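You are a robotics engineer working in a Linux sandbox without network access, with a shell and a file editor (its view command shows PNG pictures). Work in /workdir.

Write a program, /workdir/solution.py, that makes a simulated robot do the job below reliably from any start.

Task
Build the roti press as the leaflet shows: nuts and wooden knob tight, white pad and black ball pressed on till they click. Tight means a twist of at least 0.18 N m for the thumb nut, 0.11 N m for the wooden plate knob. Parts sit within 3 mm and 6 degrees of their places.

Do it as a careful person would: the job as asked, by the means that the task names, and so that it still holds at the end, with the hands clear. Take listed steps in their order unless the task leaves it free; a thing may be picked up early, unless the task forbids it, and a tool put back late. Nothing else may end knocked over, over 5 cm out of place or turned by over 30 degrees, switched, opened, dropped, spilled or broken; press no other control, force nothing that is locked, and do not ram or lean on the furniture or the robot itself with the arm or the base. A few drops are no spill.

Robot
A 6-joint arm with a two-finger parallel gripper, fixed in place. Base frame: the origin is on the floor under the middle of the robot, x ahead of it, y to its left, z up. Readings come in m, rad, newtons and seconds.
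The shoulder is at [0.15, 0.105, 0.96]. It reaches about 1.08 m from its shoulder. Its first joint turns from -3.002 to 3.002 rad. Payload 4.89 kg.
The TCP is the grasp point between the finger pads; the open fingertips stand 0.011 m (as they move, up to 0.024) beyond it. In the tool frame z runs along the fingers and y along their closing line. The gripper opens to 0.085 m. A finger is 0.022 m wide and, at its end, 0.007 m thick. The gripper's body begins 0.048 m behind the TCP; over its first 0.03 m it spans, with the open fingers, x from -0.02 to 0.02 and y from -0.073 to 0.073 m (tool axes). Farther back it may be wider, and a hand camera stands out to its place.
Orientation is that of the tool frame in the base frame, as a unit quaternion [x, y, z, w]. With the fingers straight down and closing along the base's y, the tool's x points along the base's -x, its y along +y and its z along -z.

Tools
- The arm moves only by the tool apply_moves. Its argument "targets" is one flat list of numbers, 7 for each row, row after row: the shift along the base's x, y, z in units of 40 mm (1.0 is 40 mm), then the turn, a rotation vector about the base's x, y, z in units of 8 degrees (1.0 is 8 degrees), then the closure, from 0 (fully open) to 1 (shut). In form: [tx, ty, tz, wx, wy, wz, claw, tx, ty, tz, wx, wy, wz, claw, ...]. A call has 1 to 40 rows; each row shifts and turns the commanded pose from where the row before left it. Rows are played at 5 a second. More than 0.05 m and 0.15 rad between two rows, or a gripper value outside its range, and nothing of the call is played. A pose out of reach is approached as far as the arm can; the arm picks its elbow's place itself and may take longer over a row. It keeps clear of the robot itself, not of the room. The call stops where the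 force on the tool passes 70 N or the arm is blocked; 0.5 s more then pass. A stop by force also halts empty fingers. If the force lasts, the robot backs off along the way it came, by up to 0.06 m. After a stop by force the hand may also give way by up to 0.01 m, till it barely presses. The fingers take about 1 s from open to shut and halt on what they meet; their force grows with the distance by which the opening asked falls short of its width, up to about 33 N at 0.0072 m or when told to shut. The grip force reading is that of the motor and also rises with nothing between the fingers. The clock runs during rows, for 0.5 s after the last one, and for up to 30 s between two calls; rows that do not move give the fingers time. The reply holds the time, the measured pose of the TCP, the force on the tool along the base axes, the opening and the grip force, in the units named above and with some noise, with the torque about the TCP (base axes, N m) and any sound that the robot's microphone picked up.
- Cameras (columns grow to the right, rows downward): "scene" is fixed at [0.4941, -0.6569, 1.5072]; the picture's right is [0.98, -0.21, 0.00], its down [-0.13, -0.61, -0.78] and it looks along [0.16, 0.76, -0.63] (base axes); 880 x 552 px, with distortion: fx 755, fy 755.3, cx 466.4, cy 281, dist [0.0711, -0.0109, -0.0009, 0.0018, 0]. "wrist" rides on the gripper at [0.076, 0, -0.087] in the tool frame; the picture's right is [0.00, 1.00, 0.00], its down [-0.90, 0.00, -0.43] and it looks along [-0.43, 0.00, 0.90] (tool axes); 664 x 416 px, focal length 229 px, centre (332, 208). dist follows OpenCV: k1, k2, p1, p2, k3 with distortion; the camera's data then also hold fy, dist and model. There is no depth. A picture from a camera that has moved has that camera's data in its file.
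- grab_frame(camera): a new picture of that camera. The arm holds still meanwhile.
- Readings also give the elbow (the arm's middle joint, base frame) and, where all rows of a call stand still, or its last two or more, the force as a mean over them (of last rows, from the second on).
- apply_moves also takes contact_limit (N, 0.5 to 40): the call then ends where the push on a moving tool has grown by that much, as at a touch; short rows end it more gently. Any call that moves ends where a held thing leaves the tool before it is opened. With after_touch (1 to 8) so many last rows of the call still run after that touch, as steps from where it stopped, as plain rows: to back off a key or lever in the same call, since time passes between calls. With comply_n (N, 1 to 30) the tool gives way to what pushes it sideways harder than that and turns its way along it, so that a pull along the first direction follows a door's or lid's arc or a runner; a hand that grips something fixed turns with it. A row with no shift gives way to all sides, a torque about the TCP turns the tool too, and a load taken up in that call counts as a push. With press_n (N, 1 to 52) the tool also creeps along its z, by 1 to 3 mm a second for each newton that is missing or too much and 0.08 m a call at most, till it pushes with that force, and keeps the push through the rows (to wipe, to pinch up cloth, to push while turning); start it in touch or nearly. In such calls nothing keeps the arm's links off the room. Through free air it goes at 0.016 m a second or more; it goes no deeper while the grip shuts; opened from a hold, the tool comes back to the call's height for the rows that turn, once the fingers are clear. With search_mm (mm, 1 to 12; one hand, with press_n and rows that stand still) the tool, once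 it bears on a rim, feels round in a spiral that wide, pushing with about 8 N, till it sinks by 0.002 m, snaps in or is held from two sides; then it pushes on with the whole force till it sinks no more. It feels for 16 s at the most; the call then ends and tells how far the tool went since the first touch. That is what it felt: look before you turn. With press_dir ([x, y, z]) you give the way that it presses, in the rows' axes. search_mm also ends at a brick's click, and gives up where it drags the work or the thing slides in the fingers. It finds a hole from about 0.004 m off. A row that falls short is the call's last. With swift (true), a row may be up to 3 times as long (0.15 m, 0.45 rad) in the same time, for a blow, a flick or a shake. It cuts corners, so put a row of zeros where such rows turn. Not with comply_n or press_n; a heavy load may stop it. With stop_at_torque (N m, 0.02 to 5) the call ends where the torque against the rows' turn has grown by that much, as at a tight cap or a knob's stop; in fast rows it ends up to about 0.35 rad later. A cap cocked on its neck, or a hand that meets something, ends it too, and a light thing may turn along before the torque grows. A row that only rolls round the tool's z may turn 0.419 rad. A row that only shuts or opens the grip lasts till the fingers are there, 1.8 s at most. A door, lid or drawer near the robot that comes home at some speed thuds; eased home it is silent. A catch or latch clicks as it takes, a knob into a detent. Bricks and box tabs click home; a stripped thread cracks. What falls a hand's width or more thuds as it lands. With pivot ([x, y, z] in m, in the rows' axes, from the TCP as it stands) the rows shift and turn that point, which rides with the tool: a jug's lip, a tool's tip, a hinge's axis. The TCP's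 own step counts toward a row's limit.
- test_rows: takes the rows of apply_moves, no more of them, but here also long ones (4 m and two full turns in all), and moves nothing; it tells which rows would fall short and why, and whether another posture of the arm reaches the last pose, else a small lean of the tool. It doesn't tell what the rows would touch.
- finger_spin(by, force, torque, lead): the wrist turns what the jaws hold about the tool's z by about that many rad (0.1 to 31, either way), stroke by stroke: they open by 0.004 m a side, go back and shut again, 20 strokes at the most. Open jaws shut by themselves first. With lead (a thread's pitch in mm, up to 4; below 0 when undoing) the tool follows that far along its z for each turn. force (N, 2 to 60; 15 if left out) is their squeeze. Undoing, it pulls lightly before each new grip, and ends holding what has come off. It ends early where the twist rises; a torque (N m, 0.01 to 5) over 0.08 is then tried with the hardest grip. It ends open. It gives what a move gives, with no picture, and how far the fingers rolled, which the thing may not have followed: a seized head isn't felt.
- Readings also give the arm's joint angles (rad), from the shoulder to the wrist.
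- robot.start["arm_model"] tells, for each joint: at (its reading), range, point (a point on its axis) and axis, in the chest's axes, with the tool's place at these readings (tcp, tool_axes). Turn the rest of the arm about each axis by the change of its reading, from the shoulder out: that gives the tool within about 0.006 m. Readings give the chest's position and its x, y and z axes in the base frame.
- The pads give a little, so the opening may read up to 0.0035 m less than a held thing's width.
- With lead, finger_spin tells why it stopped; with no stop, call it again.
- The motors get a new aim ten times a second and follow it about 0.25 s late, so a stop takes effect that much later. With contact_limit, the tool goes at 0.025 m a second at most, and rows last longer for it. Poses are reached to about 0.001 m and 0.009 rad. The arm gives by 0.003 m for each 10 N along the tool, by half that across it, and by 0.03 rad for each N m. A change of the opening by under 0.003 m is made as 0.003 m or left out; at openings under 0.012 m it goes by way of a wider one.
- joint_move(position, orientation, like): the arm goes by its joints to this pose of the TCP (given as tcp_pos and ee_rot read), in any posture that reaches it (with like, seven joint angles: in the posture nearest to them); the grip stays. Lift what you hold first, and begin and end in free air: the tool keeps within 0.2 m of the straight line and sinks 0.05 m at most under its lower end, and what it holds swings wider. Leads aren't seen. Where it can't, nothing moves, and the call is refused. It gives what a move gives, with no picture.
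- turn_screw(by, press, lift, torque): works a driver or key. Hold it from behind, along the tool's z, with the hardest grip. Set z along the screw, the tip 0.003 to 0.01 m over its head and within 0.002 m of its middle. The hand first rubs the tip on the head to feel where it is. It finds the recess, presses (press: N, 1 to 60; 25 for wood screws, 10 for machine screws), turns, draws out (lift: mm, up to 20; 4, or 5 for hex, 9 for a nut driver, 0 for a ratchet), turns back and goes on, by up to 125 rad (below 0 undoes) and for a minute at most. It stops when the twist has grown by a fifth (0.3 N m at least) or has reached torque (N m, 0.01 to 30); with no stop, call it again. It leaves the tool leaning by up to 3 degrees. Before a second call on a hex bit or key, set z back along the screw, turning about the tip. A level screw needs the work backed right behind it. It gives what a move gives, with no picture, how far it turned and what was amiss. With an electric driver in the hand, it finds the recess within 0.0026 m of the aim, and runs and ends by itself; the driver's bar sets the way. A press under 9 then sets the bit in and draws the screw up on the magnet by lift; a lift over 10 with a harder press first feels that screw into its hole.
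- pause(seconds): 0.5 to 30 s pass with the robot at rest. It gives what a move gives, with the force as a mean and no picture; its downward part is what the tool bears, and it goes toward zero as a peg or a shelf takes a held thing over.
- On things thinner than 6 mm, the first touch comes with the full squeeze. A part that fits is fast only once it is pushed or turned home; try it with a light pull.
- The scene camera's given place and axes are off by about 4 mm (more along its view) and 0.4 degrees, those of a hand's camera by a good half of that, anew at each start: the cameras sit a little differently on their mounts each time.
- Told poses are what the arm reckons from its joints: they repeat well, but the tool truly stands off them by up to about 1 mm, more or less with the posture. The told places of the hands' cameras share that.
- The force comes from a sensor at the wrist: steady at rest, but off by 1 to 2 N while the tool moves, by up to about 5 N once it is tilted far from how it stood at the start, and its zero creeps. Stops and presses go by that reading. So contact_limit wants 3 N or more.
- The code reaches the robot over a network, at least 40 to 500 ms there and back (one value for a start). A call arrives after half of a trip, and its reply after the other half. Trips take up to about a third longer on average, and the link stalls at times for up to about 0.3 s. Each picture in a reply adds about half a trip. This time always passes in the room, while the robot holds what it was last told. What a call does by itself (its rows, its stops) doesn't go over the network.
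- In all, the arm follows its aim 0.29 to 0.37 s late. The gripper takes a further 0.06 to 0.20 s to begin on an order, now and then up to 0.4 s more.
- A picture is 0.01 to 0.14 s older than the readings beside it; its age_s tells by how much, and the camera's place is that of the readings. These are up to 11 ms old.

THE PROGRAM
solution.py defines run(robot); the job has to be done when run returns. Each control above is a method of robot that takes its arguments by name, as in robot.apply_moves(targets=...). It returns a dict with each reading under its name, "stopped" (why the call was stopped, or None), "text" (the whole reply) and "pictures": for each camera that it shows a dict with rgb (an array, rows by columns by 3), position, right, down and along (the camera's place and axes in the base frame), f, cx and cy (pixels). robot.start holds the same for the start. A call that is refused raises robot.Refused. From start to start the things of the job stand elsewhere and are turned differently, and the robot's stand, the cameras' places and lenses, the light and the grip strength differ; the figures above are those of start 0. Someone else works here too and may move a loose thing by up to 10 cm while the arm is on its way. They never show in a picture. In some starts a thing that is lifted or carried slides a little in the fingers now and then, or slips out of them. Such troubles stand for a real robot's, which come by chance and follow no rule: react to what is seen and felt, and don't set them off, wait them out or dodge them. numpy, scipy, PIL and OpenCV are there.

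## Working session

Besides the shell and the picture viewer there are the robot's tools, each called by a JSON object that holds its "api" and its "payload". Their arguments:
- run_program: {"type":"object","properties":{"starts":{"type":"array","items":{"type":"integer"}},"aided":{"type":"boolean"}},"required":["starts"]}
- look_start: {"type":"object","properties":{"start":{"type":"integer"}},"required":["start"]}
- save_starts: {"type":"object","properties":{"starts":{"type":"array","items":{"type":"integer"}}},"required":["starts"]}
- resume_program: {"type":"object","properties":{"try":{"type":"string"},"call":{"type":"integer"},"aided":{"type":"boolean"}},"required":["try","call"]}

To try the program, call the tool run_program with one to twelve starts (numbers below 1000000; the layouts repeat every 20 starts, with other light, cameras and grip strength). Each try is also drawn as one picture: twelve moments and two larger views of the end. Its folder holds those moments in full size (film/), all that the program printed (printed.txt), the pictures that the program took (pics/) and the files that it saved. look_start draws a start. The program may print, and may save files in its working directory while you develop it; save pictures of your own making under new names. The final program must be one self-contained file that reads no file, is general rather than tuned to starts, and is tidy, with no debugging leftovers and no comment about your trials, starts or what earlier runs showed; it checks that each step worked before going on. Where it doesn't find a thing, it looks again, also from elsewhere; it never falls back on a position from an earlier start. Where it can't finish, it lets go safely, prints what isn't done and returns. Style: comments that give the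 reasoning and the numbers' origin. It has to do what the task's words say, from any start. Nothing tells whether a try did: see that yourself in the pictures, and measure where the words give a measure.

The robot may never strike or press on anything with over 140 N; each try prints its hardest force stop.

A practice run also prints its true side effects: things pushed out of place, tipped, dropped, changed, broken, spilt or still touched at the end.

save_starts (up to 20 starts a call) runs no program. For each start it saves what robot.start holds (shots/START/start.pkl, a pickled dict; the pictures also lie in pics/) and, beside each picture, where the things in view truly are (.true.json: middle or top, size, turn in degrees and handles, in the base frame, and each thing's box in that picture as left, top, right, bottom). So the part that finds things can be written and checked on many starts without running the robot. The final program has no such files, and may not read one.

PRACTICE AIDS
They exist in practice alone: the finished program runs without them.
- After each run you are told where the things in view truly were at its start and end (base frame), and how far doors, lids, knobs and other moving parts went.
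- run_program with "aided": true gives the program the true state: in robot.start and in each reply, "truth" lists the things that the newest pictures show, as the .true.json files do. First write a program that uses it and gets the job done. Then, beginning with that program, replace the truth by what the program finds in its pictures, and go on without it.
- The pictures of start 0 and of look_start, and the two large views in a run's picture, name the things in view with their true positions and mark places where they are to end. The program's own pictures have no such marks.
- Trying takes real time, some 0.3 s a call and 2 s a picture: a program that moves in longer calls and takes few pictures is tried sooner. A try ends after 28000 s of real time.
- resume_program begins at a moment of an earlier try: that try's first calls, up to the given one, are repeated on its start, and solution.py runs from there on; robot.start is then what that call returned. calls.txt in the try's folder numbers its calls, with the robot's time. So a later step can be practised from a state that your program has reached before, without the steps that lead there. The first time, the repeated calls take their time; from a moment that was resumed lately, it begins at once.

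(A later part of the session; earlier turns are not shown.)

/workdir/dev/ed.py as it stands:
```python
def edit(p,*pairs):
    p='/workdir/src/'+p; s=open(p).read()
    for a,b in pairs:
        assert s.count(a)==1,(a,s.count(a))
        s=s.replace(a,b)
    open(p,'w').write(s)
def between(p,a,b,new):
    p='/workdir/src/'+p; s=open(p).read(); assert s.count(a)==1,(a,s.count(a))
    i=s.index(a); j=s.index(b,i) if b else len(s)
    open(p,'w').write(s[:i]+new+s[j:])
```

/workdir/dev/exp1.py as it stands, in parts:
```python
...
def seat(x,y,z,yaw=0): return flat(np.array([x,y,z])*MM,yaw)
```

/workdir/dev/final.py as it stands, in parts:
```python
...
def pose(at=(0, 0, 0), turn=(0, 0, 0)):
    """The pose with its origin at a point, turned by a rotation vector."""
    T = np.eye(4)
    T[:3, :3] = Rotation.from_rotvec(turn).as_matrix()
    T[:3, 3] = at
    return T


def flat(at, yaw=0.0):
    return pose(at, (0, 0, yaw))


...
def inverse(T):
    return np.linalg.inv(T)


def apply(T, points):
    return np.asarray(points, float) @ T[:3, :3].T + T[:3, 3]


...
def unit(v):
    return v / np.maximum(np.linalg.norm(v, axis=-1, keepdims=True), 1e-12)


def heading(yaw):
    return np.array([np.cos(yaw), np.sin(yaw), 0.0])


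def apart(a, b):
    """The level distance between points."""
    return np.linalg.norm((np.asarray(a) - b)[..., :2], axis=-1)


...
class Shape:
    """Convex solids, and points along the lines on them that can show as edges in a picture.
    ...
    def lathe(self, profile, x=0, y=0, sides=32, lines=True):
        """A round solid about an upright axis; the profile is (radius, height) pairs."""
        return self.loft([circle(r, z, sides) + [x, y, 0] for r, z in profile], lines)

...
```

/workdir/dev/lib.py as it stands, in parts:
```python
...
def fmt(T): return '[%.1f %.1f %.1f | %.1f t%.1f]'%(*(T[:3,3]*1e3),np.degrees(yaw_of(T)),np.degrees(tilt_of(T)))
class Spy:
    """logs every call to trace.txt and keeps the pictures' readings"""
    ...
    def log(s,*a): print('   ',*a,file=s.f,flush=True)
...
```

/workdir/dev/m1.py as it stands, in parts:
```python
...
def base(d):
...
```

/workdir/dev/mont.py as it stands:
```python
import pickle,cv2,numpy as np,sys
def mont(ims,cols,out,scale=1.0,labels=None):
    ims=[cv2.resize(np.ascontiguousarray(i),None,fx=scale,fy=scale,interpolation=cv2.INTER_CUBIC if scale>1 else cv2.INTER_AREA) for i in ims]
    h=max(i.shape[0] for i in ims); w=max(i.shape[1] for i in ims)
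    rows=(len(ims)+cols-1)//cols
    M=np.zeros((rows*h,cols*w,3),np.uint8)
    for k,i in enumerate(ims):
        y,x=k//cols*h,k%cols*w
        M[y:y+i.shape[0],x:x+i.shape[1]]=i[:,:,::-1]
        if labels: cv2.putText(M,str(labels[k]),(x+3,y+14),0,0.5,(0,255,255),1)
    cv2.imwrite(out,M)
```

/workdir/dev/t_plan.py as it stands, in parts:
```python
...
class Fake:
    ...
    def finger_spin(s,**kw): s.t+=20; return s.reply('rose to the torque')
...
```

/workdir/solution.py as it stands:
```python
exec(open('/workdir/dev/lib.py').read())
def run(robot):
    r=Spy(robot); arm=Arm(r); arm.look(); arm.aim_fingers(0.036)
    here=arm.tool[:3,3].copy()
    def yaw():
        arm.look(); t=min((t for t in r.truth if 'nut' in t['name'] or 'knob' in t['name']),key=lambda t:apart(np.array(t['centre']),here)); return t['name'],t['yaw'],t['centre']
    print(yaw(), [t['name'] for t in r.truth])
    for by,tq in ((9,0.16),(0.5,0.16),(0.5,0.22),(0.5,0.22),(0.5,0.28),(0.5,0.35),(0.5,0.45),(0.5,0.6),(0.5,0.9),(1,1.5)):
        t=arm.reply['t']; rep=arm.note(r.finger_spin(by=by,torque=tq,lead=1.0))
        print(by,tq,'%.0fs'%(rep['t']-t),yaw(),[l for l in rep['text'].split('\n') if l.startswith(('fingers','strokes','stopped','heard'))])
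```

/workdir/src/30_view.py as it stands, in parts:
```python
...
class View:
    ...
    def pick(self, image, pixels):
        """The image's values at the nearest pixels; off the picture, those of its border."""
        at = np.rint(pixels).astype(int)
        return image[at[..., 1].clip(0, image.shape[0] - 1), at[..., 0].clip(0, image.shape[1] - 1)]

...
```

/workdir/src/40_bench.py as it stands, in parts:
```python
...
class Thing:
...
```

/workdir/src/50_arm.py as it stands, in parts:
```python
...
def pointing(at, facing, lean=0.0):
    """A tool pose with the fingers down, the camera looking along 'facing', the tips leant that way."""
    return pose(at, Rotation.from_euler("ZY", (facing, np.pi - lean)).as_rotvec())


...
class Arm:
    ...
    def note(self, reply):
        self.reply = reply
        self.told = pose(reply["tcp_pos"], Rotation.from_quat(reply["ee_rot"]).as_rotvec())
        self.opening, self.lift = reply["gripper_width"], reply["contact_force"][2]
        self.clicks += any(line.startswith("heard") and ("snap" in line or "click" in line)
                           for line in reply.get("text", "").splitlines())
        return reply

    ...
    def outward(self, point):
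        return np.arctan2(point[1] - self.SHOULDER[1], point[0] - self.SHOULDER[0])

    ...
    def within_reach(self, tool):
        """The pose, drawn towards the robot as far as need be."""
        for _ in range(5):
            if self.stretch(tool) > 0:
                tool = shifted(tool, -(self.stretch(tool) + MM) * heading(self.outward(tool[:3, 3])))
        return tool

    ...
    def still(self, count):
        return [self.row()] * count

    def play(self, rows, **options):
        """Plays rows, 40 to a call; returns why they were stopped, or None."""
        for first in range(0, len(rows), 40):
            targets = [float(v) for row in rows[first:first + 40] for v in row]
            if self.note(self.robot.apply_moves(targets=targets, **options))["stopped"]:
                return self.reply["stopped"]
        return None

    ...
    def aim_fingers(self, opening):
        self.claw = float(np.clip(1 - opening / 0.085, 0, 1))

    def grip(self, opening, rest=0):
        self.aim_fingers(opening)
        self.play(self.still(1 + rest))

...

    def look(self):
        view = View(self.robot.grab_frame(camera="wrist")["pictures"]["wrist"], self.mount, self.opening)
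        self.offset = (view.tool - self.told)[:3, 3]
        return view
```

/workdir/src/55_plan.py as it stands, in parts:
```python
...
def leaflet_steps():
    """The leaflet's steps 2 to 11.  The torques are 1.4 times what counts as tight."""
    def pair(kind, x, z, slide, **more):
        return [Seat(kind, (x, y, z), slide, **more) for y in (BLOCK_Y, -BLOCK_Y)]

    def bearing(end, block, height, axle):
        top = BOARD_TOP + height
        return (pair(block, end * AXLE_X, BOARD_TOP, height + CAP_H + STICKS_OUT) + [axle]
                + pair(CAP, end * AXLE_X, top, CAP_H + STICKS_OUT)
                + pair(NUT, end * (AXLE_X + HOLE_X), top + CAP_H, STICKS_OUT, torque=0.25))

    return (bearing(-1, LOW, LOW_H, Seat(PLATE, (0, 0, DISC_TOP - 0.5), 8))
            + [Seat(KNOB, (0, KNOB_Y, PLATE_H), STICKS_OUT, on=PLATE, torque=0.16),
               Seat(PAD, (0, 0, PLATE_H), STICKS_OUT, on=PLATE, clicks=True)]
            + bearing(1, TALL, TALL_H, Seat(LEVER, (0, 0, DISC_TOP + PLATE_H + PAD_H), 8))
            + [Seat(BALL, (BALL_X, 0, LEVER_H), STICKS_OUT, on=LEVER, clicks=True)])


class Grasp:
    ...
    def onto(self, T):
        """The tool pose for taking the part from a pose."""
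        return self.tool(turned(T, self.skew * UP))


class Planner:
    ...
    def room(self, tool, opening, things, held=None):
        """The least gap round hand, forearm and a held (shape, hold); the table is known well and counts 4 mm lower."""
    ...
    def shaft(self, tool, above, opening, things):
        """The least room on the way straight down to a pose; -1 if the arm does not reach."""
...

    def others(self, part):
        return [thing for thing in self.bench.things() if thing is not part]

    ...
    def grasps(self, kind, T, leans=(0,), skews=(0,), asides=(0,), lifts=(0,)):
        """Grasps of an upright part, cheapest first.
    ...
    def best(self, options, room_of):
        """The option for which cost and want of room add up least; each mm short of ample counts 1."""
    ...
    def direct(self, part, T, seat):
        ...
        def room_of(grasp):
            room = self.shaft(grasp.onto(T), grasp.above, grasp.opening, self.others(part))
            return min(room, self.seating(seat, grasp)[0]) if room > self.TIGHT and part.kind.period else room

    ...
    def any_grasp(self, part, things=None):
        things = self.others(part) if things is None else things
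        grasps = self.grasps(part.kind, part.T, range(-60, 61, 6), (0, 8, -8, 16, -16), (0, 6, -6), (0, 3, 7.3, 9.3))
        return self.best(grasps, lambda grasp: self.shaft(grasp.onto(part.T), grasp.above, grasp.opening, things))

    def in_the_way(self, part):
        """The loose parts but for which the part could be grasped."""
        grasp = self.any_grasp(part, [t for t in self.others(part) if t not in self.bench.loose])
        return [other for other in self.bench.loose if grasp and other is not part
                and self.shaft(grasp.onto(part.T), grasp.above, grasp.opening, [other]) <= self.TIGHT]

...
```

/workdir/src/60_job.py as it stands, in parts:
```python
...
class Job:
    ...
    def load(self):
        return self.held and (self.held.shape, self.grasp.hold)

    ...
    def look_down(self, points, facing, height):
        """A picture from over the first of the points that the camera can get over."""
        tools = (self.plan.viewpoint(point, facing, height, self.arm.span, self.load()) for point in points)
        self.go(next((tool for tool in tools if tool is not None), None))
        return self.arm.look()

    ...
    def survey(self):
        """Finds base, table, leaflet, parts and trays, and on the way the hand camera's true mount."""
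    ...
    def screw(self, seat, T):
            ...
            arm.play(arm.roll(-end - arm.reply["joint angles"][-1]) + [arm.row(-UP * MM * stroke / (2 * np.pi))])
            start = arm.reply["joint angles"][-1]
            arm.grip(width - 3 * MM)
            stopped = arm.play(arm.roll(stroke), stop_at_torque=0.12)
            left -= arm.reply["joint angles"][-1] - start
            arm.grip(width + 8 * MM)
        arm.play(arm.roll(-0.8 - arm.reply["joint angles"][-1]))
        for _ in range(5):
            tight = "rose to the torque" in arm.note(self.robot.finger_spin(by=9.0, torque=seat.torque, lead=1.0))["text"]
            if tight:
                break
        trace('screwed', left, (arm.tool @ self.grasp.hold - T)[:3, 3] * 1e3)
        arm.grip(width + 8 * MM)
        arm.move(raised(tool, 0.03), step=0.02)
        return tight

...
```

```bash
cd /workdir && python3 - <<'E'
exec(open('/workdir/dev/lib.py').read())
run='runs/014_start15'
m=json.load(open(run+'/meta.json'))
for n,d in m.items():
    if 320<int(n)<372 and d['truth']:
        T=pose(d['tcp'],Rotation.from_quat(d['q']).as_rotvec())
        for t in d['truth']:
            if t['name']=='press lever': print(n,apply(inverse(T),t['centre'])*1e3,t['tilt'],t['yaw'],t['centre'],d['opening'])
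E
grep -v '^#' runs/014_start15/trace.txt | grep -A30 "step 11" | cut -c1-150 | head -50; for r in runs/01[3-8]_*; do echo -n "${r#runs/}:$(grep -c 'gripped' $r/trace.txt 2>/dev/null) "; done
```

```text
322 [ 50.5   -0.6  214.25] 0 51.0 [0.417, 0.303, 0.757] 0.0452
324 [28.48 -0.08 47.85] 0 51.0 [0.417, 0.303, 0.757] 0.0264
327 [28.87  0.2  13.7 ] 0 51.0 [0.417, 0.303, 0.757] 0.0139
330 [28.46  0.28 13.47] 0 -154.0 [0.603, 0.102, 0.883] 0.0139
332 [28.73  0.14 14.15] 0 10.0 [0.661, 0.041, 0.918] 0.0139
334 [28.84  0.03 13.84] 0 11.0 [0.579, 0.096, 0.92] 0.0139
336 [28.62  0.32 13.8 ] 0 10.0 [0.634, 0.178, 0.919] 0.0139
338 [28.49  0.5  17.  ] 0 -154.0 [0.604, 0.101, 0.88] 0.0139
340 [28.18  0.07 16.74] 0 10.0 [0.661, 0.04, 0.916] 0.0139
342 [28.78 -0.22 17.05] 0 10.0 [0.578, 0.096, 0.916] 0.0139
344 [28.25 -0.53 17.45] 0 11.0 [0.635, 0.177, 0.916] 0.0139
346 [28.37  0.27 16.66] 0 -154.0 [0.604, 0.101, 0.88] 0.0139
348 [29.26 -0.66 16.96] 0 10.0 [0.66, 0.039, 0.916] 0.0139
350 [28.65 -0.27 17.11] 0 11.0 [0.578, 0.095, 0.916] 0.0139
352 [28.06 -0.01 17.39] 0 11.0 [0.635, 0.178, 0.916] 0.0139
354 [28.89  0.04 22.16] 1 -154.0 [0.605, 0.102, 0.875] 0.0139
356 [28.93 -0.68 22.36] 1 10.0 [0.66, 0.039, 0.91] 0.0139
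358 [28.69  0.2  22.33] 0 11.0 [0.579, 0.096, 0.911] 0.0139
360 [28.21  0.19 21.75] 1 11.0 [0.635, 0.178, 0.912] 0.0139
363 [ 70.46  95.58 163.61] 46 -20.0 [0.588, 0.194, 0.79] 0.0
    === step 11 lever
    overhead lever [421.5 310.5 744.2 | 51.5 t0.0] 0.87 [-0.26  0.    0.  ]
    both [421.8 310.9 743.3 | 51.5 t0.0] 0.84 over floor -0.97 cost 0.02
    gripped [ 0.2  -0.19  0.  ] 0.73 hold [19.8  -0.11 27.24] seen [-0.   -0.    1.03] 0.78
    load 2.30
    in hand [-0.    0.04  1.74] 0.97 was 0.78
    carrier [-0.0 0.0 0.0 | -0.0 t0.0] 0.00
    TROUBLE the press is no longer where it was
    === step 11 lever
    base again [600.5 101.2 740.2 | -154.4 t0.0] 0.00
    stock missing []
    in hand [-0.   -0.01  2.64] 0.97 was 0.78
    carrier [-0.0 0.0 0.0 | -0.0 t0.0] 0.00
    TROUBLE the press is no longer where it was
    === step 11 lever
    base again [600.5 101.2 740.2 | -154.4 t0.0] 0.00
    stock missing []
    in hand [-0.   -0.    0.65] 0.97 was 0.78
    carrier [-0.0 0.0 0.0 | -0.0 t0.0] 0.00
    TROUBLE the press is no longer where it was
    === step 11 lever
    base again [600.5 101.2 740.2 | -154.4 t0.0] 0.00
    stock missing []
    in hand [-0.02 -0.01  5.63] 0.94 was 0.78
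    carrier [-0.0 0.0 0.0 | -0.0 t0.0] 0.00
    TROUBLE the press is no longer where it was
    === step 11 lever
    base again [600.5 101.2 740.2 | -154.4 t0.0] 0.00
    stock missing []
    TROUBLE the lever slipped out of the fingers
013_start10:0 013_start11:0 013_start12:0 013_start13:0 013_start14:0 013_start15:0 013_start16:0 013_start17:0 013_start18:0 013_start19:0 013_start4:0 013_start9:0 014_start10:18 014_start14:13 014_start15:14 014_start17:13 014_start3:13 014_start7:12 015_start11:13 015_start12:18 015_start23:13 015_start27:12 015_start34:12 015_start35:13 016_start21:17 016_start22:18 016_start28:19 016_start29:17 016_start33:18 016_start36:20 017_start20:21 017_start24:0 017_start25:0 017_start38:0 017_start39:0 017_start43:0 017_start46:18 017_start47:0 017_start50:0 017_start51:0 017_start54:0 017_start55:0 018_start60:22 018_start63:20 018_start65:16 018_start67:17 018_start70:18 018_start71:19 
```

```bash
cd /workdir && cp -r src dev/src_v2 && python3 - <<'E'
exec(open('dev/ed.py').read())
edit('60_job.py',
('''            tight = "rose to the torque" in arm.note(self.robot.finger_spin(by=9.0, torque=seat.torque, lead=1.0))["text"]
            if tight:
                break
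''','''            tight = arm.spin(9.0, 1.4 * seat.torque)
            if tight:
                break
        # On a knurl the reading jumps by 0.1 N m, which can end the turning early; hence two firmer goes.
        for _ in range(2 * tight):
            arm.spin(0.5, 2 * seat.torque)
'''))
edit('50_arm.py',
('''    def look(self):''','''    def spin(self, angle, torque):
        """Turns a thread of 1 mm pitch; True if the twist rose to the torque."""
        return "rose to the torque" in self.note(self.robot.finger_spin(by=angle, torque=torque, lead=1.0))["text"]

    def look(self):'''))
edit('55_plan.py',
('''  The torques are 1.4 times what counts as tight."""''','''  The torques are what counts as tight."""'''),
('torque=0.25','torque=0.18'),('torque=0.16','torque=0.11'),
('''    def others(self, part):''','''    def grasp_room(self, grasp, T, things):
        """The least room for taking a part; the fingers may not shut on a rim or a neighbour along with it."""
        tool = grasp.onto(T)
        gap = self.shaft(tool, grasp.above, grasp.opening, things)
        return gap if gap > 0 and self.room(tool, grasp.width, things) > 0 else -1.0

    def others(self, part):'''),
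('room = self.shaft(grasp.onto(T), grasp.above, grasp.opening, self.others(part))','room = self.grasp_room(grasp, T, self.others(part))'),
('lambda grasp: self.shaft(grasp.onto(part.T), grasp.above, grasp.opening, things))','lambda grasp: self.grasp_room(grasp, part.T, things))'),
('and self.shaft(grasp.onto(part.T), grasp.above, grasp.opening, [other]) <= self.TIGHT]','and self.grasp_room(grasp, part.T, [other]) <= self.TIGHT]'))
E
cat dev/t_plan.py
```

```text
exec(open('/workdir/dev/lib.py').read())
import traceback
def surveyed(s):
    d=pickle.load(open(f'/workdir/dev/b{s}.pkl','rb')); b=Bench(); b.level,b.area,b.white=d['level'],d['area'],d['white']; b.base=Thing(BASE_SHAPE,d['base']); b.leaflets=[Thing(LEAFLET_SHAPE,T) for T in d['leaf']]
    K={k.name:k for k in KINDS}
    b.trays=[Thing(TRAY_SHAPE,T) for T in d['trays']]; b.loose=[Thing(K[k].shape,T,K[k]) for k,T in d['loose']]
    for p in b.loose: p.T[2,3]=b.floor(p.middle)
    return b
class Fake:
    def __init__(s,start): s.start=start; s.T=pose(start['tcp_pos'],Rotation.from_quat(start['ee_rot']).as_rotvec()); s.t=0; s.w=0.085; s.job=None; s.width=0
    def reply(s,text=''):
        return dict(tcp_pos=s.T[:3,3].copy(),ee_rot=Rotation.from_matrix(s.T[:3,:3]).as_quat(),gripper_width=s.w,stopped=None,text=text,contact_force=[0,0,0],wrist_torque=[0,0,0],**{'joint angles':[s.job.arm.posture(s.T)[1]]})
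    def apply_moves(s,targets,**kw):
        for r in np.reshape(targets,(-1,7)):
            s.T=shifted(turned(s.T,r[3:6]*8*DEG),r[:3]*0.04); s.t+=0.2; s.w=max(0.085*(1-r[6]),s.width)
            if s.job.arm.stretch(s.T)>0.004: print('   out of reach',s.job.arm.stretch(s.T))
        s.t+=0.8
        return s.reply('heard: snap' if 'press_n' in kw else '')
    def finger_spin(s,**kw): s.t+=20; return s.reply('rose to the torque')
class FV:
    def __init__(s,T): s.tool=T; s.clear=True
    def outline(s,*a,**k): return np.True_
def refine(views,shape,T,*a,**k): return T,0.9
def scan(views,shape,poses,*a,**k): return 0.9,poses[0]
VERB=0
def trace(*w):
    if w[0] in ('set down','TROUBLE') or VERB: print('  ',*[fmt(x) if isinstance(x,np.ndarray) and x.shape==(4,4) else x for x in w])
for s in map(int,sys.argv[1:]):
    r=Fake(pickle.load(open(f'/workdir/shots/{s}/start.pkl','rb'))); j=Job(r); r.job=j; j.bench=j.plan.bench=surveyed(s)
    j.arm.look=lambda:FV(j.arm.tool); j.bench.judge=lambda v,k,T,*a:(T,0.9); j.survey=lambda:0
    j.look_again=lambda at:0; j.rolled=lambda *a:(np.eye(4),0)
    pk=j.pick
    def pick(part,choose):
        g=choose(); r.width=g.width; T=g.onto(part.T)
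        print('   %s lean %.0f q6 %.0f w%.0f/%.0f'%(part.kind.name,np.degrees(np.pi-tilt_of(T)),np.degrees(j.arm.posture(T)[1]),g.width*1e3,g.opening*1e3),end=';') if g.cost>0.9 else 0
        return pk(part,choose)
    j.pick=pick
    t=time.time()
    try: j.build()
    except Exception: traceback.print_exc()
    print('\nstart',s,'done',j.done,'sim',round(r.t),'cpu',round(time.time()-t))
```

```bash
cd /workdir && sed -i 's/j.rolled=lambda \*a:(np.eye(4),0)/j.check_hold=lambda v:True/' dev/t_plan.py && nproc && (python3 dev/t_plan.py 0 1 2 3 4 5 6 7 8 9 > /tmp/p1.txt 2>&1 & python3 dev/t_plan.py 10 11 12 13 14 15 16 17 18 19 > /tmp/p2.txt 2>&1; wait); cat /tmp/p1.txt /tmp/p2.txt | grep -v '^$' | sed 's/set down.*//' | tr -s ' ' | tr '\n' ' ' | sed 's/cpu [0-9]*/&\n/g' | cut -c1-420
```

```text
2
 low block lean 6 q6 -27 w20/35;   low block lean 0 q6 -27 w20/32; cap lean 0 q6 -59 w52/64; tall block lean 12 q6 4 w52/64;   lever lean 0 q6 -8 w14/26; cap lean 0 q6 -52 w52/64; cap lean 0 q6 25 w20/32;   cap lean 0 q6 -65 w52/64; thumb nut lean 6 q6 38 w26/38;   thumb nut lean 36 q6 -2 w26/38;  start 0 done 17 sim 1065 cpu 30
  low block lean 0 q6 30 w20/32; low block lean 0 q6 -130 w52/64; cap lean 0 q6 43 w52/64; lever lean 0 q6 8 w14/26; cap lean 0 q6 -65 w52/64; cap lean 0 q6 -56 w52/64; start 1 done 17 sim 994 cpu 9
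  low block lean 0 q6 -35 w20/32; low block lean 0 q6 -56 w52/64; cap lean 0 q6 47 w52/64; cap lean 0 q6 -67 w52/64; lever lean 0 q6 -11 w14/26; cap lean 0 q6 -58 w52/64; cap lean 0 q6 31 w20/32;   cap lean 0 q6 30 w52/64; start 2 done 17 sim 996 cpu 12
  low block lean 0 q6 -39 w52/64; low block lean 0 q6 12 w20/32; cap lean 0 q6 -12 w52/64; cap lean 0 q6 -54 w52/64;   lever lean 0 q6 7 w14/26; cap lean 0 q6 -46 w52/64; cap lean 0 q6 45 w20/32;   cap lean 0 q6 45 w52/64; thumb nut lean 6 q6 -47 w26/38;  start 3 done 17 sim 1038 cpu 26
  low block lean 0 q6 56 w20/32; low block lean 0 q6 -41 w52/64; cap lean 0 q6 -52 w52/64; cap lean 0 q6 -44 w52/64; lever lean 0 q6 2 w14/26; cap lean 0 q6 48 w20/32;   cap lean 0 q6 -43 w52/64; cap lean 0 q6 61 w20/32;   cap lean 0 q6 61 w52/64; start 4 done 17 sim 1029 cpu 26
  low block lean 0 q6 -60 w20/32; low block lean 42 q6 165 w52/70;   low block lean 0 q6 26 w20/32; cap lean 0 q6 -53 w52/64; tall block lean 12 q6 -35 w52/64;   lever lean 0 q6 -8 w14/26; cap lean 0 q6 -46 w52/64; cap lean 0 q6 43 w20/32;   cap lean 0 q6 -46 w52/64; thumb nut lean 12 q6 -20 w26/38;  start 5 done 17 sim 1053 cpu 38
  low block lean 0 q6 45 w20/32; low block lean 0 q6 -50 w52/64; cap lean 0 q6 15 w52/58; lever lean 0 q6 -6 w14/26; cap lean 0 q6 -61 w52/64; cap lean 0 q6 -52 w52/64; thumb nut lean 18 q6 4 w26/38;  start 6 done 17 sim 1006 cpu 13
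  low block lean 0 q6 34 w20/32; low block lean 0 q6 29 w20/32; cap lean 0 q6 -72 w52/64; lever lean 0 q6 -23 w14/26; cap lean 0 q6 -63 w52/64; cap lean 0 q6 30 w52/67;   cap lean 0 q6 30 w52/64; thumb nut lean 0 q6 27 w26/38;  start 7 done 17 sim 1021 cpu 24
  low block lean 0 q6 41 w20/32; low block lean 0 q6 -55 w52/64; cap lean 0 q6 -65 w52/64; tall block lean 18 q6 14 w52/64;   lever lean 0 q6 -15 w14/26; cap lean 0 q6 -57 w52/64; cap lean 0 q6 53 w20/35;   cap lean 0 q6 -36 w52/64; start 8 done 17 sim 1020 cpu 26
  low block lean 0 q6 52 w20/32; low block lean 0 q6 63 w20/32; cap lean 0 q6 -56 w52/64; lever lean 0 q6 11 w14/26; cap lean 0 q6 -47 w52/64; start 9 done 17 sim 990 cpu 11
  low block lean 0 q6 52 w20/32; cap lean 0 q6 -16 w52/58;   lever lean 0 q6 -137 w14/26; cap lean 0 q6 -67 w52/64; cap lean 0 q6 -58 w52/64; thumb nut lean 0 q6 31 w26/38; start 10 done 17 sim 1013 cpu 11
  low block lean 0 q6 51 w20/32; low block lean 18 q6 -20 w52/64;   low block lean 0 q6 -65 w52/64; cap lean 0 q6 -57 w52/64; lever lean 0 q6 -6 w14/26; cap lean 0 q6 -49 w52/64; cap lean 0 q6 17 w20/32;   cap lean 0 q6 -73 w52/64; start 11 done 17 sim 1018 cpu 16
  low block lean 0 q6 34 w20/32; low block lean 18 q6 14 w20/32;   low block lean 0 q6 12 w20/32; lever lean 0 q6 -13 w14/26; cap lean 0 q6 -67 w52/64; cap lean 0 q6 -58 w52/64; start 12 done 17 sim 1011 cpu 13
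  low block lean 0 q6 43 w20/32; low block lean 0 q6 37 w20/32; cap lean 0 q6 -64 w52/64; lever lean 0 q6 -4 w14/26; cap lean 0 q6 -55 w52/64; cap lean 0 q6 36 w20/32;   cap lean 0 q6 -53 w52/64; start 13 done 17 sim 1012 cpu 11
  low block lean 0 q6 -41 w52/64; low block lean 0 q6 42 w20/32; cap lean 0 q6 76 w52/64; cap lean 0 q6 -59 w52/64; lever lean 0 q6 14 w14/26; cap lean 0 q6 -50 w52/64; cap lean 6 q6 48 w52/64;   cap lean 0 q6 50 w52/64; thumb nut lean 0 q6 36 w26/38;   thumb nut lean 6 q6 -1 w26/38;  start 14 done 17 sim 1049 cpu 44
  low block lean 0 q6 37 w20/32; low block lean 0 q6 -69 w20/32; tall block lean 42 q6 -73 w52/70;   lever lean 0 q6 -26 w14/26; cap lean 0 q6 -68 w52/64; cap lean 0 q6 -60 w52/64; thumb nut lean 24 q6 -7 w26/38;  start 15 done 17 sim 1027 cpu 27
  low block lean 0 q6 52 w20/32; low block lean 0 q6 45 w20/32; cap lean 0 q6 -54 w52/64; tall block lean 0 q6 -90 w52/64; tall block lean 18 q6 -34 w52/64;   lever lean 0 q6 -6 w14/26; cap lean 0 q6 -47 w52/64; cap lean 0 q6 31 w20/32;   thumb nut lean 0 q6 42 w26/38; thumb nut lean 12 q6 1 w26/38;  start 16 done 17 sim 1036 cpu 23
  low block lean 0 q6 -37 w52/64; low block lean 0 q6 46 w20/32; cap lean 0 q6 34 w52/64; cap lean 0 q6 20 w52/64; tall block lean 12 q6 33 w20/38;   lever lean 0 q6 4 w14/26; cap lean 0 q6 -53 w52/64; cap lean 0 q6 -45 w52/64; thumb nut lean 12 q6 3 w26/38;  start 17 done 17 sim 1022 cpu 20
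  low block lean 0 q6 -49 w52/64; low block lean 0 q6 35 w20/32; tall block lean 12 q6 -45 w20/32;   lever lean 0 q6 -17 w14/26; cap lean 0 q6 -65 w52/64; cap lean 0 q6 -57 w52/64; start 18 done 17 sim 1004 cpu 14
  low block lean 0 q6 37 w20/32; low block lean 0 q6 -19 w20/32; cap lean 0 q6 46 w52/64; tall block lean 12 q6 -119 w52/64;   lever lean 0 q6 -9 w14/26; cap lean 0 q6 -61 w52/64; cap lean 0 q6 -52 w52/64; thumb nut lean 6 q6 -3 w26/38;  start 19 done 17 sim 1031 cpu 22
 
```

```bash
cd /workdir && cat > dev/exp_drop.py <<'E'
exec(open('/workdir/dev/lib.py').read())
import traceback
NAMES={'low block':'low bearing block','tall block':'tall bearing block','cap':'bearing cap','thumb nut':'thumb nut','wooden knob':'wooden plate knob','white pad':'pressure pad','black ball':'lever ball'}
def run(robot):
    global trace
    r=Spy(robot)
    def trace(*words): r.log(*[fmt(w) if isinstance(w,np.ndarray) and w.shape==(4,4) else w for w in words])
    job=Job(r); job.survey(); arm,bench=job.arm,job.bench
    rng=np.random.default_rng(int(abs(bench.base.T[0,3])*1e6))
    out=[]; parts=[p for p in bench.loose if p.kind not in (PLATE,LEVER)]; rng.shuffle(parts)
    for part in parts:
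        try:
            g=job.plan.best(job.plan.grasps(part.kind,part.T),lambda g:job.plan.grasp_room(g,part.T,job.plan.others(part)))
            if g is None: continue
            job.pick(part,lambda:g)
            a,b=part.middle,bench.base.middle; share=rng.choice([0.05,0.25,0.45,0.6,0.9]); to=a+(b-a)*share+rng.normal(0,0.03,3); to[2]=bench.level+0.165
            way=unit((b-a)*[1,1,0])
            tool=arm.within_reach(pointing(to-0.06*way,arm.outward(to)+rng.uniform(-1,1),rng.uniform(-0.25,0.25)))
            job.go(tool)
            speed=rng.choice([0,0.01,0.03])
            rows=[arm.row(way*speed)]; arm.aim_fingers(g.width+0.02); rows+=[arm.row(way*speed)]*3+arm.still(5)
            job.held=None; arm.play(rows); r.pause(seconds=2)
            at=arm.tool[:3,3].copy(); at[2]=bench.level; arm.aim_fingers(0.085); outward=arm.outward(at); n0=r.n
            seen=[]
            for turn in (-90,180,90):
                job.look_down([at+0.07*heading(outward+turn*DEG),at],outward,0.28); seen+=r.truth
            known=[p.middle for p in bench.loose+bench.fitted]
            c=[t for t in seen if t['name']==NAMES[part.kind.name] and all(np.linalg.norm(np.array(t['centre'])-k)>0.012 for k in known)]
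            if not c:
                print(part.kind.name,'lost',at); out.append(dict(kind=part.kind.name,at=at,wide=(n0,r.n),truth=None)); continue
            t=min(c[::-1],key=lambda t:apart(np.array(t['centre']),at)); p=np.array(t['centre']); n1=r.n
            if p[2]>0.7:
                for turn in (-120,0,120):
                    job.look_down([p+0.07*heading(arm.outward(p)+(turn+180)*DEG),p],arm.outward(p)+turn*DEG/3,0.17)
                    t=min([u for u in r.truth if u['name']==t['name']]+[t],key=lambda u:np.linalg.norm(np.array(u['centre'])-p))
            print(part.kind.name,'share',share,'v',speed,'went %.0f'%(apart(p,at)*1e3),'z',t['foot_top_z'],'tilt',t['tilt'],'drift %.0f'%(apart(p,np.array(t['centre']))*1e3))
            out.append(dict(kind=part.kind.name,at=at,wide=(n0,n1),close=(n1,r.n),truth=t,loose=[(q.kind.name,q.T) for q in bench.loose],junk=[q.T for q in bench.fitted]))
            rad=np.linalg.norm(part.shape.size)/2/MM; h=(t['foot_top_z'][1]-p[2])/MM
            bench.fitted.append(Thing(Shape().lathe([(rad,-h),(rad,h)],sides=8),flat(p)))
        except Trouble as e:
            print(part.kind.name,'trouble',e)
            if job.held: job.held=None; arm.grip(0.085)
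        except Exception: print(traceback.format_exc()[-500:]); break
    pickle.dump(dict(drops=out,mount=arm.mount,level=bench.level,area=bench.area,white=bench.white,base=bench.base.T,leaf=[l.T for l in bench.leaflets],trays=[l.T for l in bench.trays]),open('drops.pkl','wb'))
E
cp dev/exp_drop.py solution.py
```

```text
(no output)
```

{"api": "run_program", "payload": {"starts": [2,9,13,21], "aided": true}}

```text
start 2: the program ran to its end; ended at 530 s after 330 calls; force stops 0; side effects: none; picture: runs/022_start2/film.png
truly, at the start (base frame, m): roti press base middle [0.51, 0.147, 0.792], turned 60.0 degrees; upper press plate middle [0.266, 0.373, 0.757], turned -138.0 degrees; press lever middle [0.37, 0.333, 0.757], turned 42.0 degrees; low bearing block middle [0.74, 0.035, 0.754], turned 27.0 degrees; bearing cap middle [0.689, -0.017, 0.75], turned 30.0 degrees; low bearing block middle [0.806, -0.021, 0.754], turned -46.0 degrees; bearing cap middle [0.718, -0.109, 0.75], turned -44.0 degrees; tall bearing block middle [0.916, 0.108, 0.764], turned -113.0 degrees; bearing cap middle [0.588, -0.013, 0.746], turned 134.0 degrees; tall bearing block middle [0.873, 0.006, 0.768], turned -141.0 degrees; bearing cap middle [0.762, -0.065, 0.75], turned -48.0 degrees; thumb nut middle [0.774, -0.164, 0.751], turned 135.0 degrees; thumb nut middle [0.817, -0.12, 0.751], turned 135.0 degrees; thumb nut middle [0.914, -0.057, 0.751], turned 131.0 degrees; thumb nut middle [0.97, 0.013, 0.747], turned -90.0 degrees; pressure pad middle [0.619, -0.098, 0.754], turned 135.0 degrees
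truly, at the end (base frame, m): roti press base middle [0.51, 0.147, 0.792], turned 60.0 degrees; upper press plate middle [0.266, 0.373, 0.757], turned -138.0 degrees; press lever middle [0.37, 0.333, 0.757], turned 42.0 degrees; low bearing block middle [0.74, 0.035, 0.754], turned 27.0 degrees; bearing cap middle [0.671, 0.096, 0.746], turned 74.0 degrees; low bearing block middle [0.572, 0.055, 0.75], turned -117.0 degrees; bearing cap middle [0.543, -0.014, 0.746], turned -161.0 degrees; tall bearing block middle [0.718, 0.126, 0.764], turned -138.0 degrees; bearing cap middle [0.642, 0.074, 0.75], turned -113.0 degrees; tall bearing block middle [0.771, 0.073, 0.768], turned 179.0 degrees; bearing cap middle [0.63, -0.012, 0.754], turned -56.0 degrees; thumb nut middle [0.657, 0.055, 0.747], turned 175.0 degrees; thumb nut middle [0.562, 0.048, 0.772], turned -127.0 degrees; thumb nut middle [0.879, -0.021, 0.751], turned 157.0 degrees; pressure pad middle [0.546, 0.015, 0.75], turned 61.0 degrees; wooden plate knob middle [0.626, -0.059, 0.757], turned 82.0 degrees
black ball trouble the fingers did not shut on the black ball
low block share 0.6 v 0.01 went 119 z [0.74, 0.76] tilt 90 drift 0
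wooden knob lost [0.56 0.   0.74]
tall block share 0.6 v 0.01 went 20 z [0.74, 0.789] tilt 0 drift 0
cap share 0.9 v 0.01 went 104 z [0.74, 0.76] tilt 90 drift 0
thumb nut share 0.25 v 0.0 went 206 z [0.74, 0.755] tilt 180 drift 0
white pad share 0.9 v 0.0 went 62 z [0.74, 0.761] tilt 180 drift 0
thumb nut share 0.9 v 0.0 went 3 z [0.74, 0.755] tilt 0 drift 0
thumb nut share 0.25 v 0.03 went 82 z [0.744, 0.759] tilt 0 drift 0
tall block share 0.45 v 0.01 went 17 z [0.744, 0.793] tilt 0 drift 0
thumb nut share 0.9 v 0.03 went 98 z [0.755, 0.788] tilt 51 drift 0
cap share 0.45 v 0.01 went 20 z [0.74, 0.767] tilt 16 drift 0
cap share 0.6 v 0.0 went 63 z [0.74, 0.753] tilt 0 drift 0
cap share 0.6 v 0.0 went 79 z [0.74, 0.753] tilt 0 drift 0

start 9: the program ran to its end; ended at 618 s after 339 calls; force stops 0; side effects: none; picture: runs/022_start9/film.png
truly, at the start (base frame, m): roti press base middle [0.414, 0.246, 0.792], turned 147.0 degrees; upper press plate middle [0.16, 0.553, 0.757], turned -137.0 degrees; press lever middle [0.264, 0.513, 0.757], turned 43.0 degrees; low bearing block middle [0.68, 0.175, 0.754], turned -48.0 degrees; bearing cap middle [0.575, 0.103, 0.75], turned 46.0 degrees; low bearing block middle [0.75, 0.112, 0.754], turned -65.0 degrees; bearing cap middle [0.648, 0.033, 0.75], turned -44.0 degrees; tall bearing block middle [0.899, 0.248, 0.764], turned 156.0 degrees; bearing cap middle [0.636, 0.132, 0.75], turned -46.0 degrees; tall bearing block middle [0.851, 0.204, 0.764], turned -73.0 degrees; bearing cap middle [0.692, 0.076, 0.75], turned -48.0 degrees; thumb nut middle [0.703, -0.023, 0.751], turned 135.0 degrees; thumb nut middle [0.747, 0.021, 0.751], turned 135.0 degrees; thumb nut middle [0.802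, 0.055, 0.751], turned 82.0 degrees; thumb nut middle [0.834, 0.109, 0.751], turned 135.0 degrees; pressure pad middle [0.549, 0.044, 0.754], turned 135.0 degrees
truly, at the end (base frame, m): roti press base middle [0.414, 0.246, 0.792], turned 147.0 degrees; upper press plate middle [0.16, 0.553, 0.757], turned -137.0 degrees; press lever middle [0.264, 0.513, 0.757], turned 43.0 degrees; low bearing block middle [0.687, 0.192, 0.754], turned 50.0 degrees; bearing cap middle [0.523, 0.362, 0.746], turned 151.0 degrees; low bearing block middle [0.431, 0.23, 0.795], turned 30.0 degrees; bearing cap middle [0.65, 0.029, 0.75], turned -43.0 degrees; tall bearing block middle [0.802, 0.26, 0.784], turned -87.0 degrees; bearing cap middle [0.601, -0.019, 0.75], turned -53.0 degrees; tall bearing block middle [0.799, 0.253, 0.75], turned 93.0 degrees; bearing cap middle [0.695, 0.03, 0.75], turned -79.0 degrees; thumb nut middle [0.621, 0.052, 0.754], turned 139.0 degrees; thumb nut middle [0.428, 0.156, 0.779], turned 101.0 degrees; thumb nut middle [0.674, 0.121, 0.751], turned 175.0 degrees; thumb nut middle [0.782, 0.161, 0.751], turned 119.0 degrees; pressure pad middle [0.517, 0.095, 0.762], turned 168.0 degrees
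thumb nut share 0.25 v 0.0 went 5 z [0.744, 0.759] tilt 0 drift 0
white pad share 0.25 v 0.0 went 9 z [0.746, 0.777] tilt 20 drift 0
cap share 0.05 v 0.03 went 87 z [0.744, 0.757] tilt 0 drift 0
thumb nut share 0.25 v 0.03 went 81 z [0.738, 0.77] tilt 40 drift 0
tall block share 0.05 v 0.01 went 47 z [0.74, 0.76] tilt 90 drift 0
thumb nut share 0.9 v 0.0 went 40 z [0.772, 0.787] tilt 180 drift 0
wooden knob lost [0.56 0.03 0.74]
low block share 0.25 v 0.01 went 28 z [0.744, 0.765] tilt 0 drift 0
thumb nut share 0.45 v 0.0 went 8 z [0.744, 0.759] tilt 0 drift 0
tall block share 0.25 v 0.03 went 95 z [0.76, 0.809] tilt 0 drift 0
cap share 0.05 v 0.01 went 70 z [0.744, 0.757] tilt 180 drift 0
cap share 0.9 v 0.0 went 105 z [0.74, 0.753] tilt 0 drift 0
black ball lost [0.45 0.21 0.74]
low block share 0.9 v 0.03 went 82 z [0.784, 0.805] tilt 0 drift 0

start 13: the program ran to its end; ended at 594 s after 362 calls; force stops 0; side effects: none; picture: runs/022_start13/film.png
truly, at the start (base frame, m): roti press base middle [0.505, 0.282, 0.792], turned -141.0 degrees; upper press plate middle [0.249, 0.448, 0.757], turned -137.0 degrees; press lever middle [0.354, 0.41, 0.757], turned 43.0 degrees; low bearing block middle [0.751, 0.094, 0.754], turned -46.0 degrees; bearing cap middle [0.666, 0.003, 0.75], turned -40.0 degrees; low bearing block middle [0.808, 0.04, 0.754], turned -44.0 degrees; bearing cap middle [0.722, -0.05, 0.75], turned -42.0 degrees; tall bearing block middle [0.747, 0.226, 0.764], turned 23.0 degrees; bearing cap middle [0.706, 0.058, 0.75], turned 137.0 degrees; tall bearing block middle [0.962, 0.115, 0.764], turned 34.0 degrees; bearing cap middle [0.765, -0.005, 0.75], turned -46.0 degrees; thumb nut middle [0.779, -0.104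, 0.751], turned 137.0 degrees; thumb nut middle [0.822, -0.059, 0.751], turned 137.0 degrees; thumb nut middle [0.843, -0.001, 0.751], turned -137.0 degrees; thumb nut middle [0.902, 0.017, 0.751], turned -158.0 degrees; pressure pad middle [0.623, -0.042, 0.754], turned 137.0 degrees
truly, at the end (base frame, m): roti press base middle [0.505, 0.282, 0.792], turned -141.0 degrees; upper press plate middle [0.249, 0.448, 0.757], turned -137.0 degrees; press lever middle [0.354, 0.41, 0.757], turned 43.0 degrees; low bearing block middle [0.655, 0.163, 0.75], turned -15.0 degrees; low bearing block middle [0.554, 0.262, 0.843], turned 47.0 degrees; bearing cap middle [0.626, 0.092, 0.746], turned -27.0 degrees; tall bearing block middle [0.548, 0.25, 0.809], turned 87.0 degrees; bearing cap middle [0.652, 0.214, 0.75], turned 136.0 degrees; tall bearing block middle [0.858, 0.17, 0.757], turned -1.0 degrees; bearing cap middle [0.805, 0.011, 0.75], turned -127.0 degrees; thumb nut middle [0.665, 0.128, 0.747], turned 67.0 degrees; thumb nut middle [0.453, 0.288, 0.792], turned 10.0 degrees; thumb nut middle [0.874, -0.064, 0.758], turned 160.0 degrees; thumb nut middle [0.59, 0.261, 0.785], turned -101.0 degrees; pressure pad middle [0.631, -0.013, 0.754], turned 88.0 degrees; wooden plate knob middle [0.656, -0.022, 0.758], turned 149.0 degrees
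thumb nut share 0.9 v 0.03 went 45 z [0.784, 0.799] tilt 180 drift 0
white pad share 0.45 v 0.03 went 169 z [0.744, 0.765] tilt 0 drift 0
wooden knob lost [ 0.6  -0.02  0.74]
thumb nut share 0.6 v 0.01 went 3 z [0.74, 0.755] tilt 0 drift 0
cap share 0.25 v 0.03 went 72 z [0.74, 0.76] tilt 90 drift 0
tall block share 0.9 v 0.0 went 4 z [0.784, 0.833] tilt 0 drift 0
cap share 0.9 v 0.0 went 134 z [0.74, 0.753] tilt 180 drift 0
cap share 0.6 v 0.0 went 45 z [0.74, 0.753] tilt 180 drift 0
thumb nut share 0.9 v 0.0 went 40 z [0.772, 0.797] tilt 153 drift 0
low block share 0.6 v 0.01 went 11 z [0.74, 0.761] tilt 0 drift 0
low block share 0.9 v 0.0 went 9 z [0.833, 0.854] tilt 0 drift 0
cap share 0.25 v 0.0 went 7 z [0.744, 0.757] tilt 0 drift 0
tall block share 0.25 v 0.0 went 64 z [0.74, 0.775] tilt 99 drift 0
thumb nut share 0.05 v 0.0 went 5 z [0.741, 0.775] tilt 104 drift 0
black ball lost [ 0.68 -0.13  0.74]

start 21: the program ran to its end; ended at 566 s after 343 calls; force stops 0; side effects: none; picture: runs/022_start21/film.png
truly, at the start (base frame, m): roti press base middle [0.496, 0.226, 0.792], turned 35.0 degrees; upper press plate middle [0.205, 0.445, 0.757], turned -147.0 degrees; press lever middle [0.301, 0.389, 0.757], turned 33.0 degrees; low bearing block middle [0.701, 0.076, 0.754], turned -35.0 degrees; bearing cap middle [0.665, 0.001, 0.75], turned 35.0 degrees; low bearing block middle [0.924, 0.232, 0.75], turned -134.0 degrees; bearing cap middle [0.683, -0.074, 0.75], turned -44.0 degrees; tall bearing block middle [0.872, 0.104, 0.764], turned 50.0 degrees; bearing cap middle [0.515, 0.013, 0.746], turned 114.0 degrees; tall bearing block middle [0.813, 0.041, 0.768], turned -118.0 degrees; bearing cap middle [0.727, -0.03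, 0.75], turned -48.0 degrees; thumb nut middle [0.738, -0.129, 0.751], turned 135.0 degrees; thumb nut middle [0.782, -0.085, 0.751], turned 135.0 degrees; thumb nut middle [0.843, -0.051, 0.751], turned -127.0 degrees; thumb nut middle [0.744, 0.027, 0.751], turned -86.0 degrees; pressure pad middle [0.584, -0.062, 0.754], turned 135.0 degrees
truly, at the end (base frame, m): roti press base middle [0.496, 0.226, 0.792], turned 35.0 degrees; upper press plate middle [0.205, 0.445, 0.757], turned -147.0 degrees; press lever middle [0.301, 0.389, 0.757], turned 33.0 degrees; low bearing block middle [0.63, 0.171, 0.766], turned -80.0 degrees; bearing cap middle [0.607, 0.013, 0.75], turned 48.0 degrees; low bearing block middle [0.601, 0.279, 0.782], turned 65.0 degrees; bearing cap middle [0.571, 0.069, 0.746], turned -29.0 degrees; tall bearing block middle [0.957, 0.089, 0.764], turned 153.0 degrees; bearing cap middle [0.507, 0.048, 0.75], turned -137.0 degrees; tall bearing block middle [0.601, 0.155, 0.764], turned 167.0 degrees; bearing cap middle [0.656, 0.137, 0.746], turned -144.0 degrees; thumb nut middle [0.745, -0.138, 0.751], turned 174.0 degrees; thumb nut middle [0.775, -0.103, 0.751], turned -114.0 degrees; thumb nut middle [0.854, 0.02, 0.751], turned -126.0 degrees; thumb nut middle [0.682, 0.086, 0.751], turned -113.0 degrees; pressure pad middle [0.637, -0.026, 0.754], turned 117.0 degrees
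thumb nut share 0.05 v 0.01 went 33 z [0.744, 0.759] tilt 180 drift 0
tall block share 0.25 v 0.0 went 120 z [0.74, 0.789] tilt 180 drift 0
wooden knob lost [0.55 0.05 0.74]
low block share 0.25 v 0.03 went 33 z [0.74, 0.792] tilt 90 drift 0
cap share 0.6 v 0.01 went 8 z [0.74, 0.753] tilt 0 drift 0
cap share 0.25 v 0.01 went 19 z [0.753, 0.766] tilt 0 drift 0
white pad share 0.25 v 0.03 went 81 z [0.744, 0.765] tilt 0 drift 0
low block share 0.9 v 0.01 went 19 z [0.772, 0.793] tilt 0 drift 0
cap share 0.6 v 0.01 went 3 z [0.74, 0.753] tilt 0 drift 0
thumb nut share 0.05 v 0.01 went 27 z [0.744, 0.759] tilt 0 drift 0
thumb nut share 0.45 v 0.0 went 1 z [0.744, 0.759] tilt 0 drift 0
tall block share 0.9 v 0.0 went 5 z [0.74, 0.789] tilt 0 drift 0
thumb nut trouble the thumb nut has been moved
black ball lost [ 0.6  -0.    0.74]
cap share 0.6 v 0.01 went 123 z [0.74, 0.76] tilt 90 drift 0
```

```bash
cd /workdir && grep -n -m1 -A12 "overhead black ball" runs/022_start2/trace.txt | cut -c1-250; grep -h -A5 "both" runs/01[68]_*/trace.txt | grep -o "w3[0-9.]*/4[0-9]" | sort | uniq -c;  for r in runs/01[678]_*; do grep -A9 "overhead black" $r/trace.txt 2>/dev/null | grep -o " w[0-9.]*/[34][0-9]" | head -1; done | tr '\n' ' '
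```

```text
36:    overhead black ball [729.1 -206.8 743.6 | 0.0 t0.0] 1.0 [-0.11 -0.08  0.  ]
37-#32 apply_ {'d': '5:[-70.75 -18.71 -30.84]/[ 0.13 -0.1   0.07]/c0.48'} t80 [ 729.1 -207.8  813.2] F [-0.37 -0.15 -0.37] M [-0.01  0.01 -0.01] w45.1/0
38-#33 grab_frame {'camera': 'wrist'}
39-    both [729.1 -206.8 743.9 | 0.0 t0.0] 0.4006423755717381 over floor -0.007123357123384189 cost 0.05743495619713872
40-#34 apply_ {'contact_limit': 6, 'd': '3:[  0.45   0.08 -36.92]/[ 0.13 -0.1   0.07]/c0.48'} t82 [ 729.8 -208.1  776.7] F [ 0.   0.  -0.1] M [-0.01  0.01  0.01] w45.1/0
41-#35 apply_ {'d': '3:[0. 0. 0.]/[0. 0. 0.]/c1.00'} t84 [ 729.7 -208.1  776.6] F [-0.17  0.03  0.05] M [ 0.   -0.03  0.01] w0.0/22
42-#36 apply_ {'d': '1:[0. 0. 0.]/[0. 0. 0.]/c0.48'} t86 [ 729.7 -208.1  776.6] F [-0.16  0.07  0.06] M [-0.01 -0.01  0.01] w43.5/0
43-#37 apply_ {'d': '1:[-0.15  0.38 36.98]/[ 0.13 -0.1   0.07]/c0.48'} t87 [ 729.6 -207.7  813.9] F [-0.1  0.4 -0.5] M [-0.05  0.   -0.01] w43.5/0
44-#38 apply_ {'d': '16:[127.42 235.5   23.22]/[-0.42  0.09 28.26]/c0.25'} t91 [857.2  27.5 836.8] F [ 0.2   0.23 -0.45] M [-0.08  0.01  0.01] w63.7/0
45-#39 grab_frame {'camera': 'wrist'}
46-    overhead low block [805.3 -20.1 743.8 | 133.9 t0.0] 0.9596774193548387 [-0.25 -0.07  0.  ]
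47-#40 apply_ {'d': '7:[-50.97 -48.65 -39.33]/[-0.04  0.11  0.47]/c0.25'} t93 [805.9 -21.  797.6] F [0.02 0.25 0.02] M [-0.05 -0.03  0.  ] w63.7/0
48-#41 grab_frame {'camera': 'wrist'}
      2 w31.5/43
      1 w31.6/43
      3 w31.6/44
      2 w31.7/41
 w31.6/44  w31.5/35  w31.8/31  w31.6/44  w31.6/33  w31.6/35  w31.7/41  w31.5/43  w31.6/30 
```

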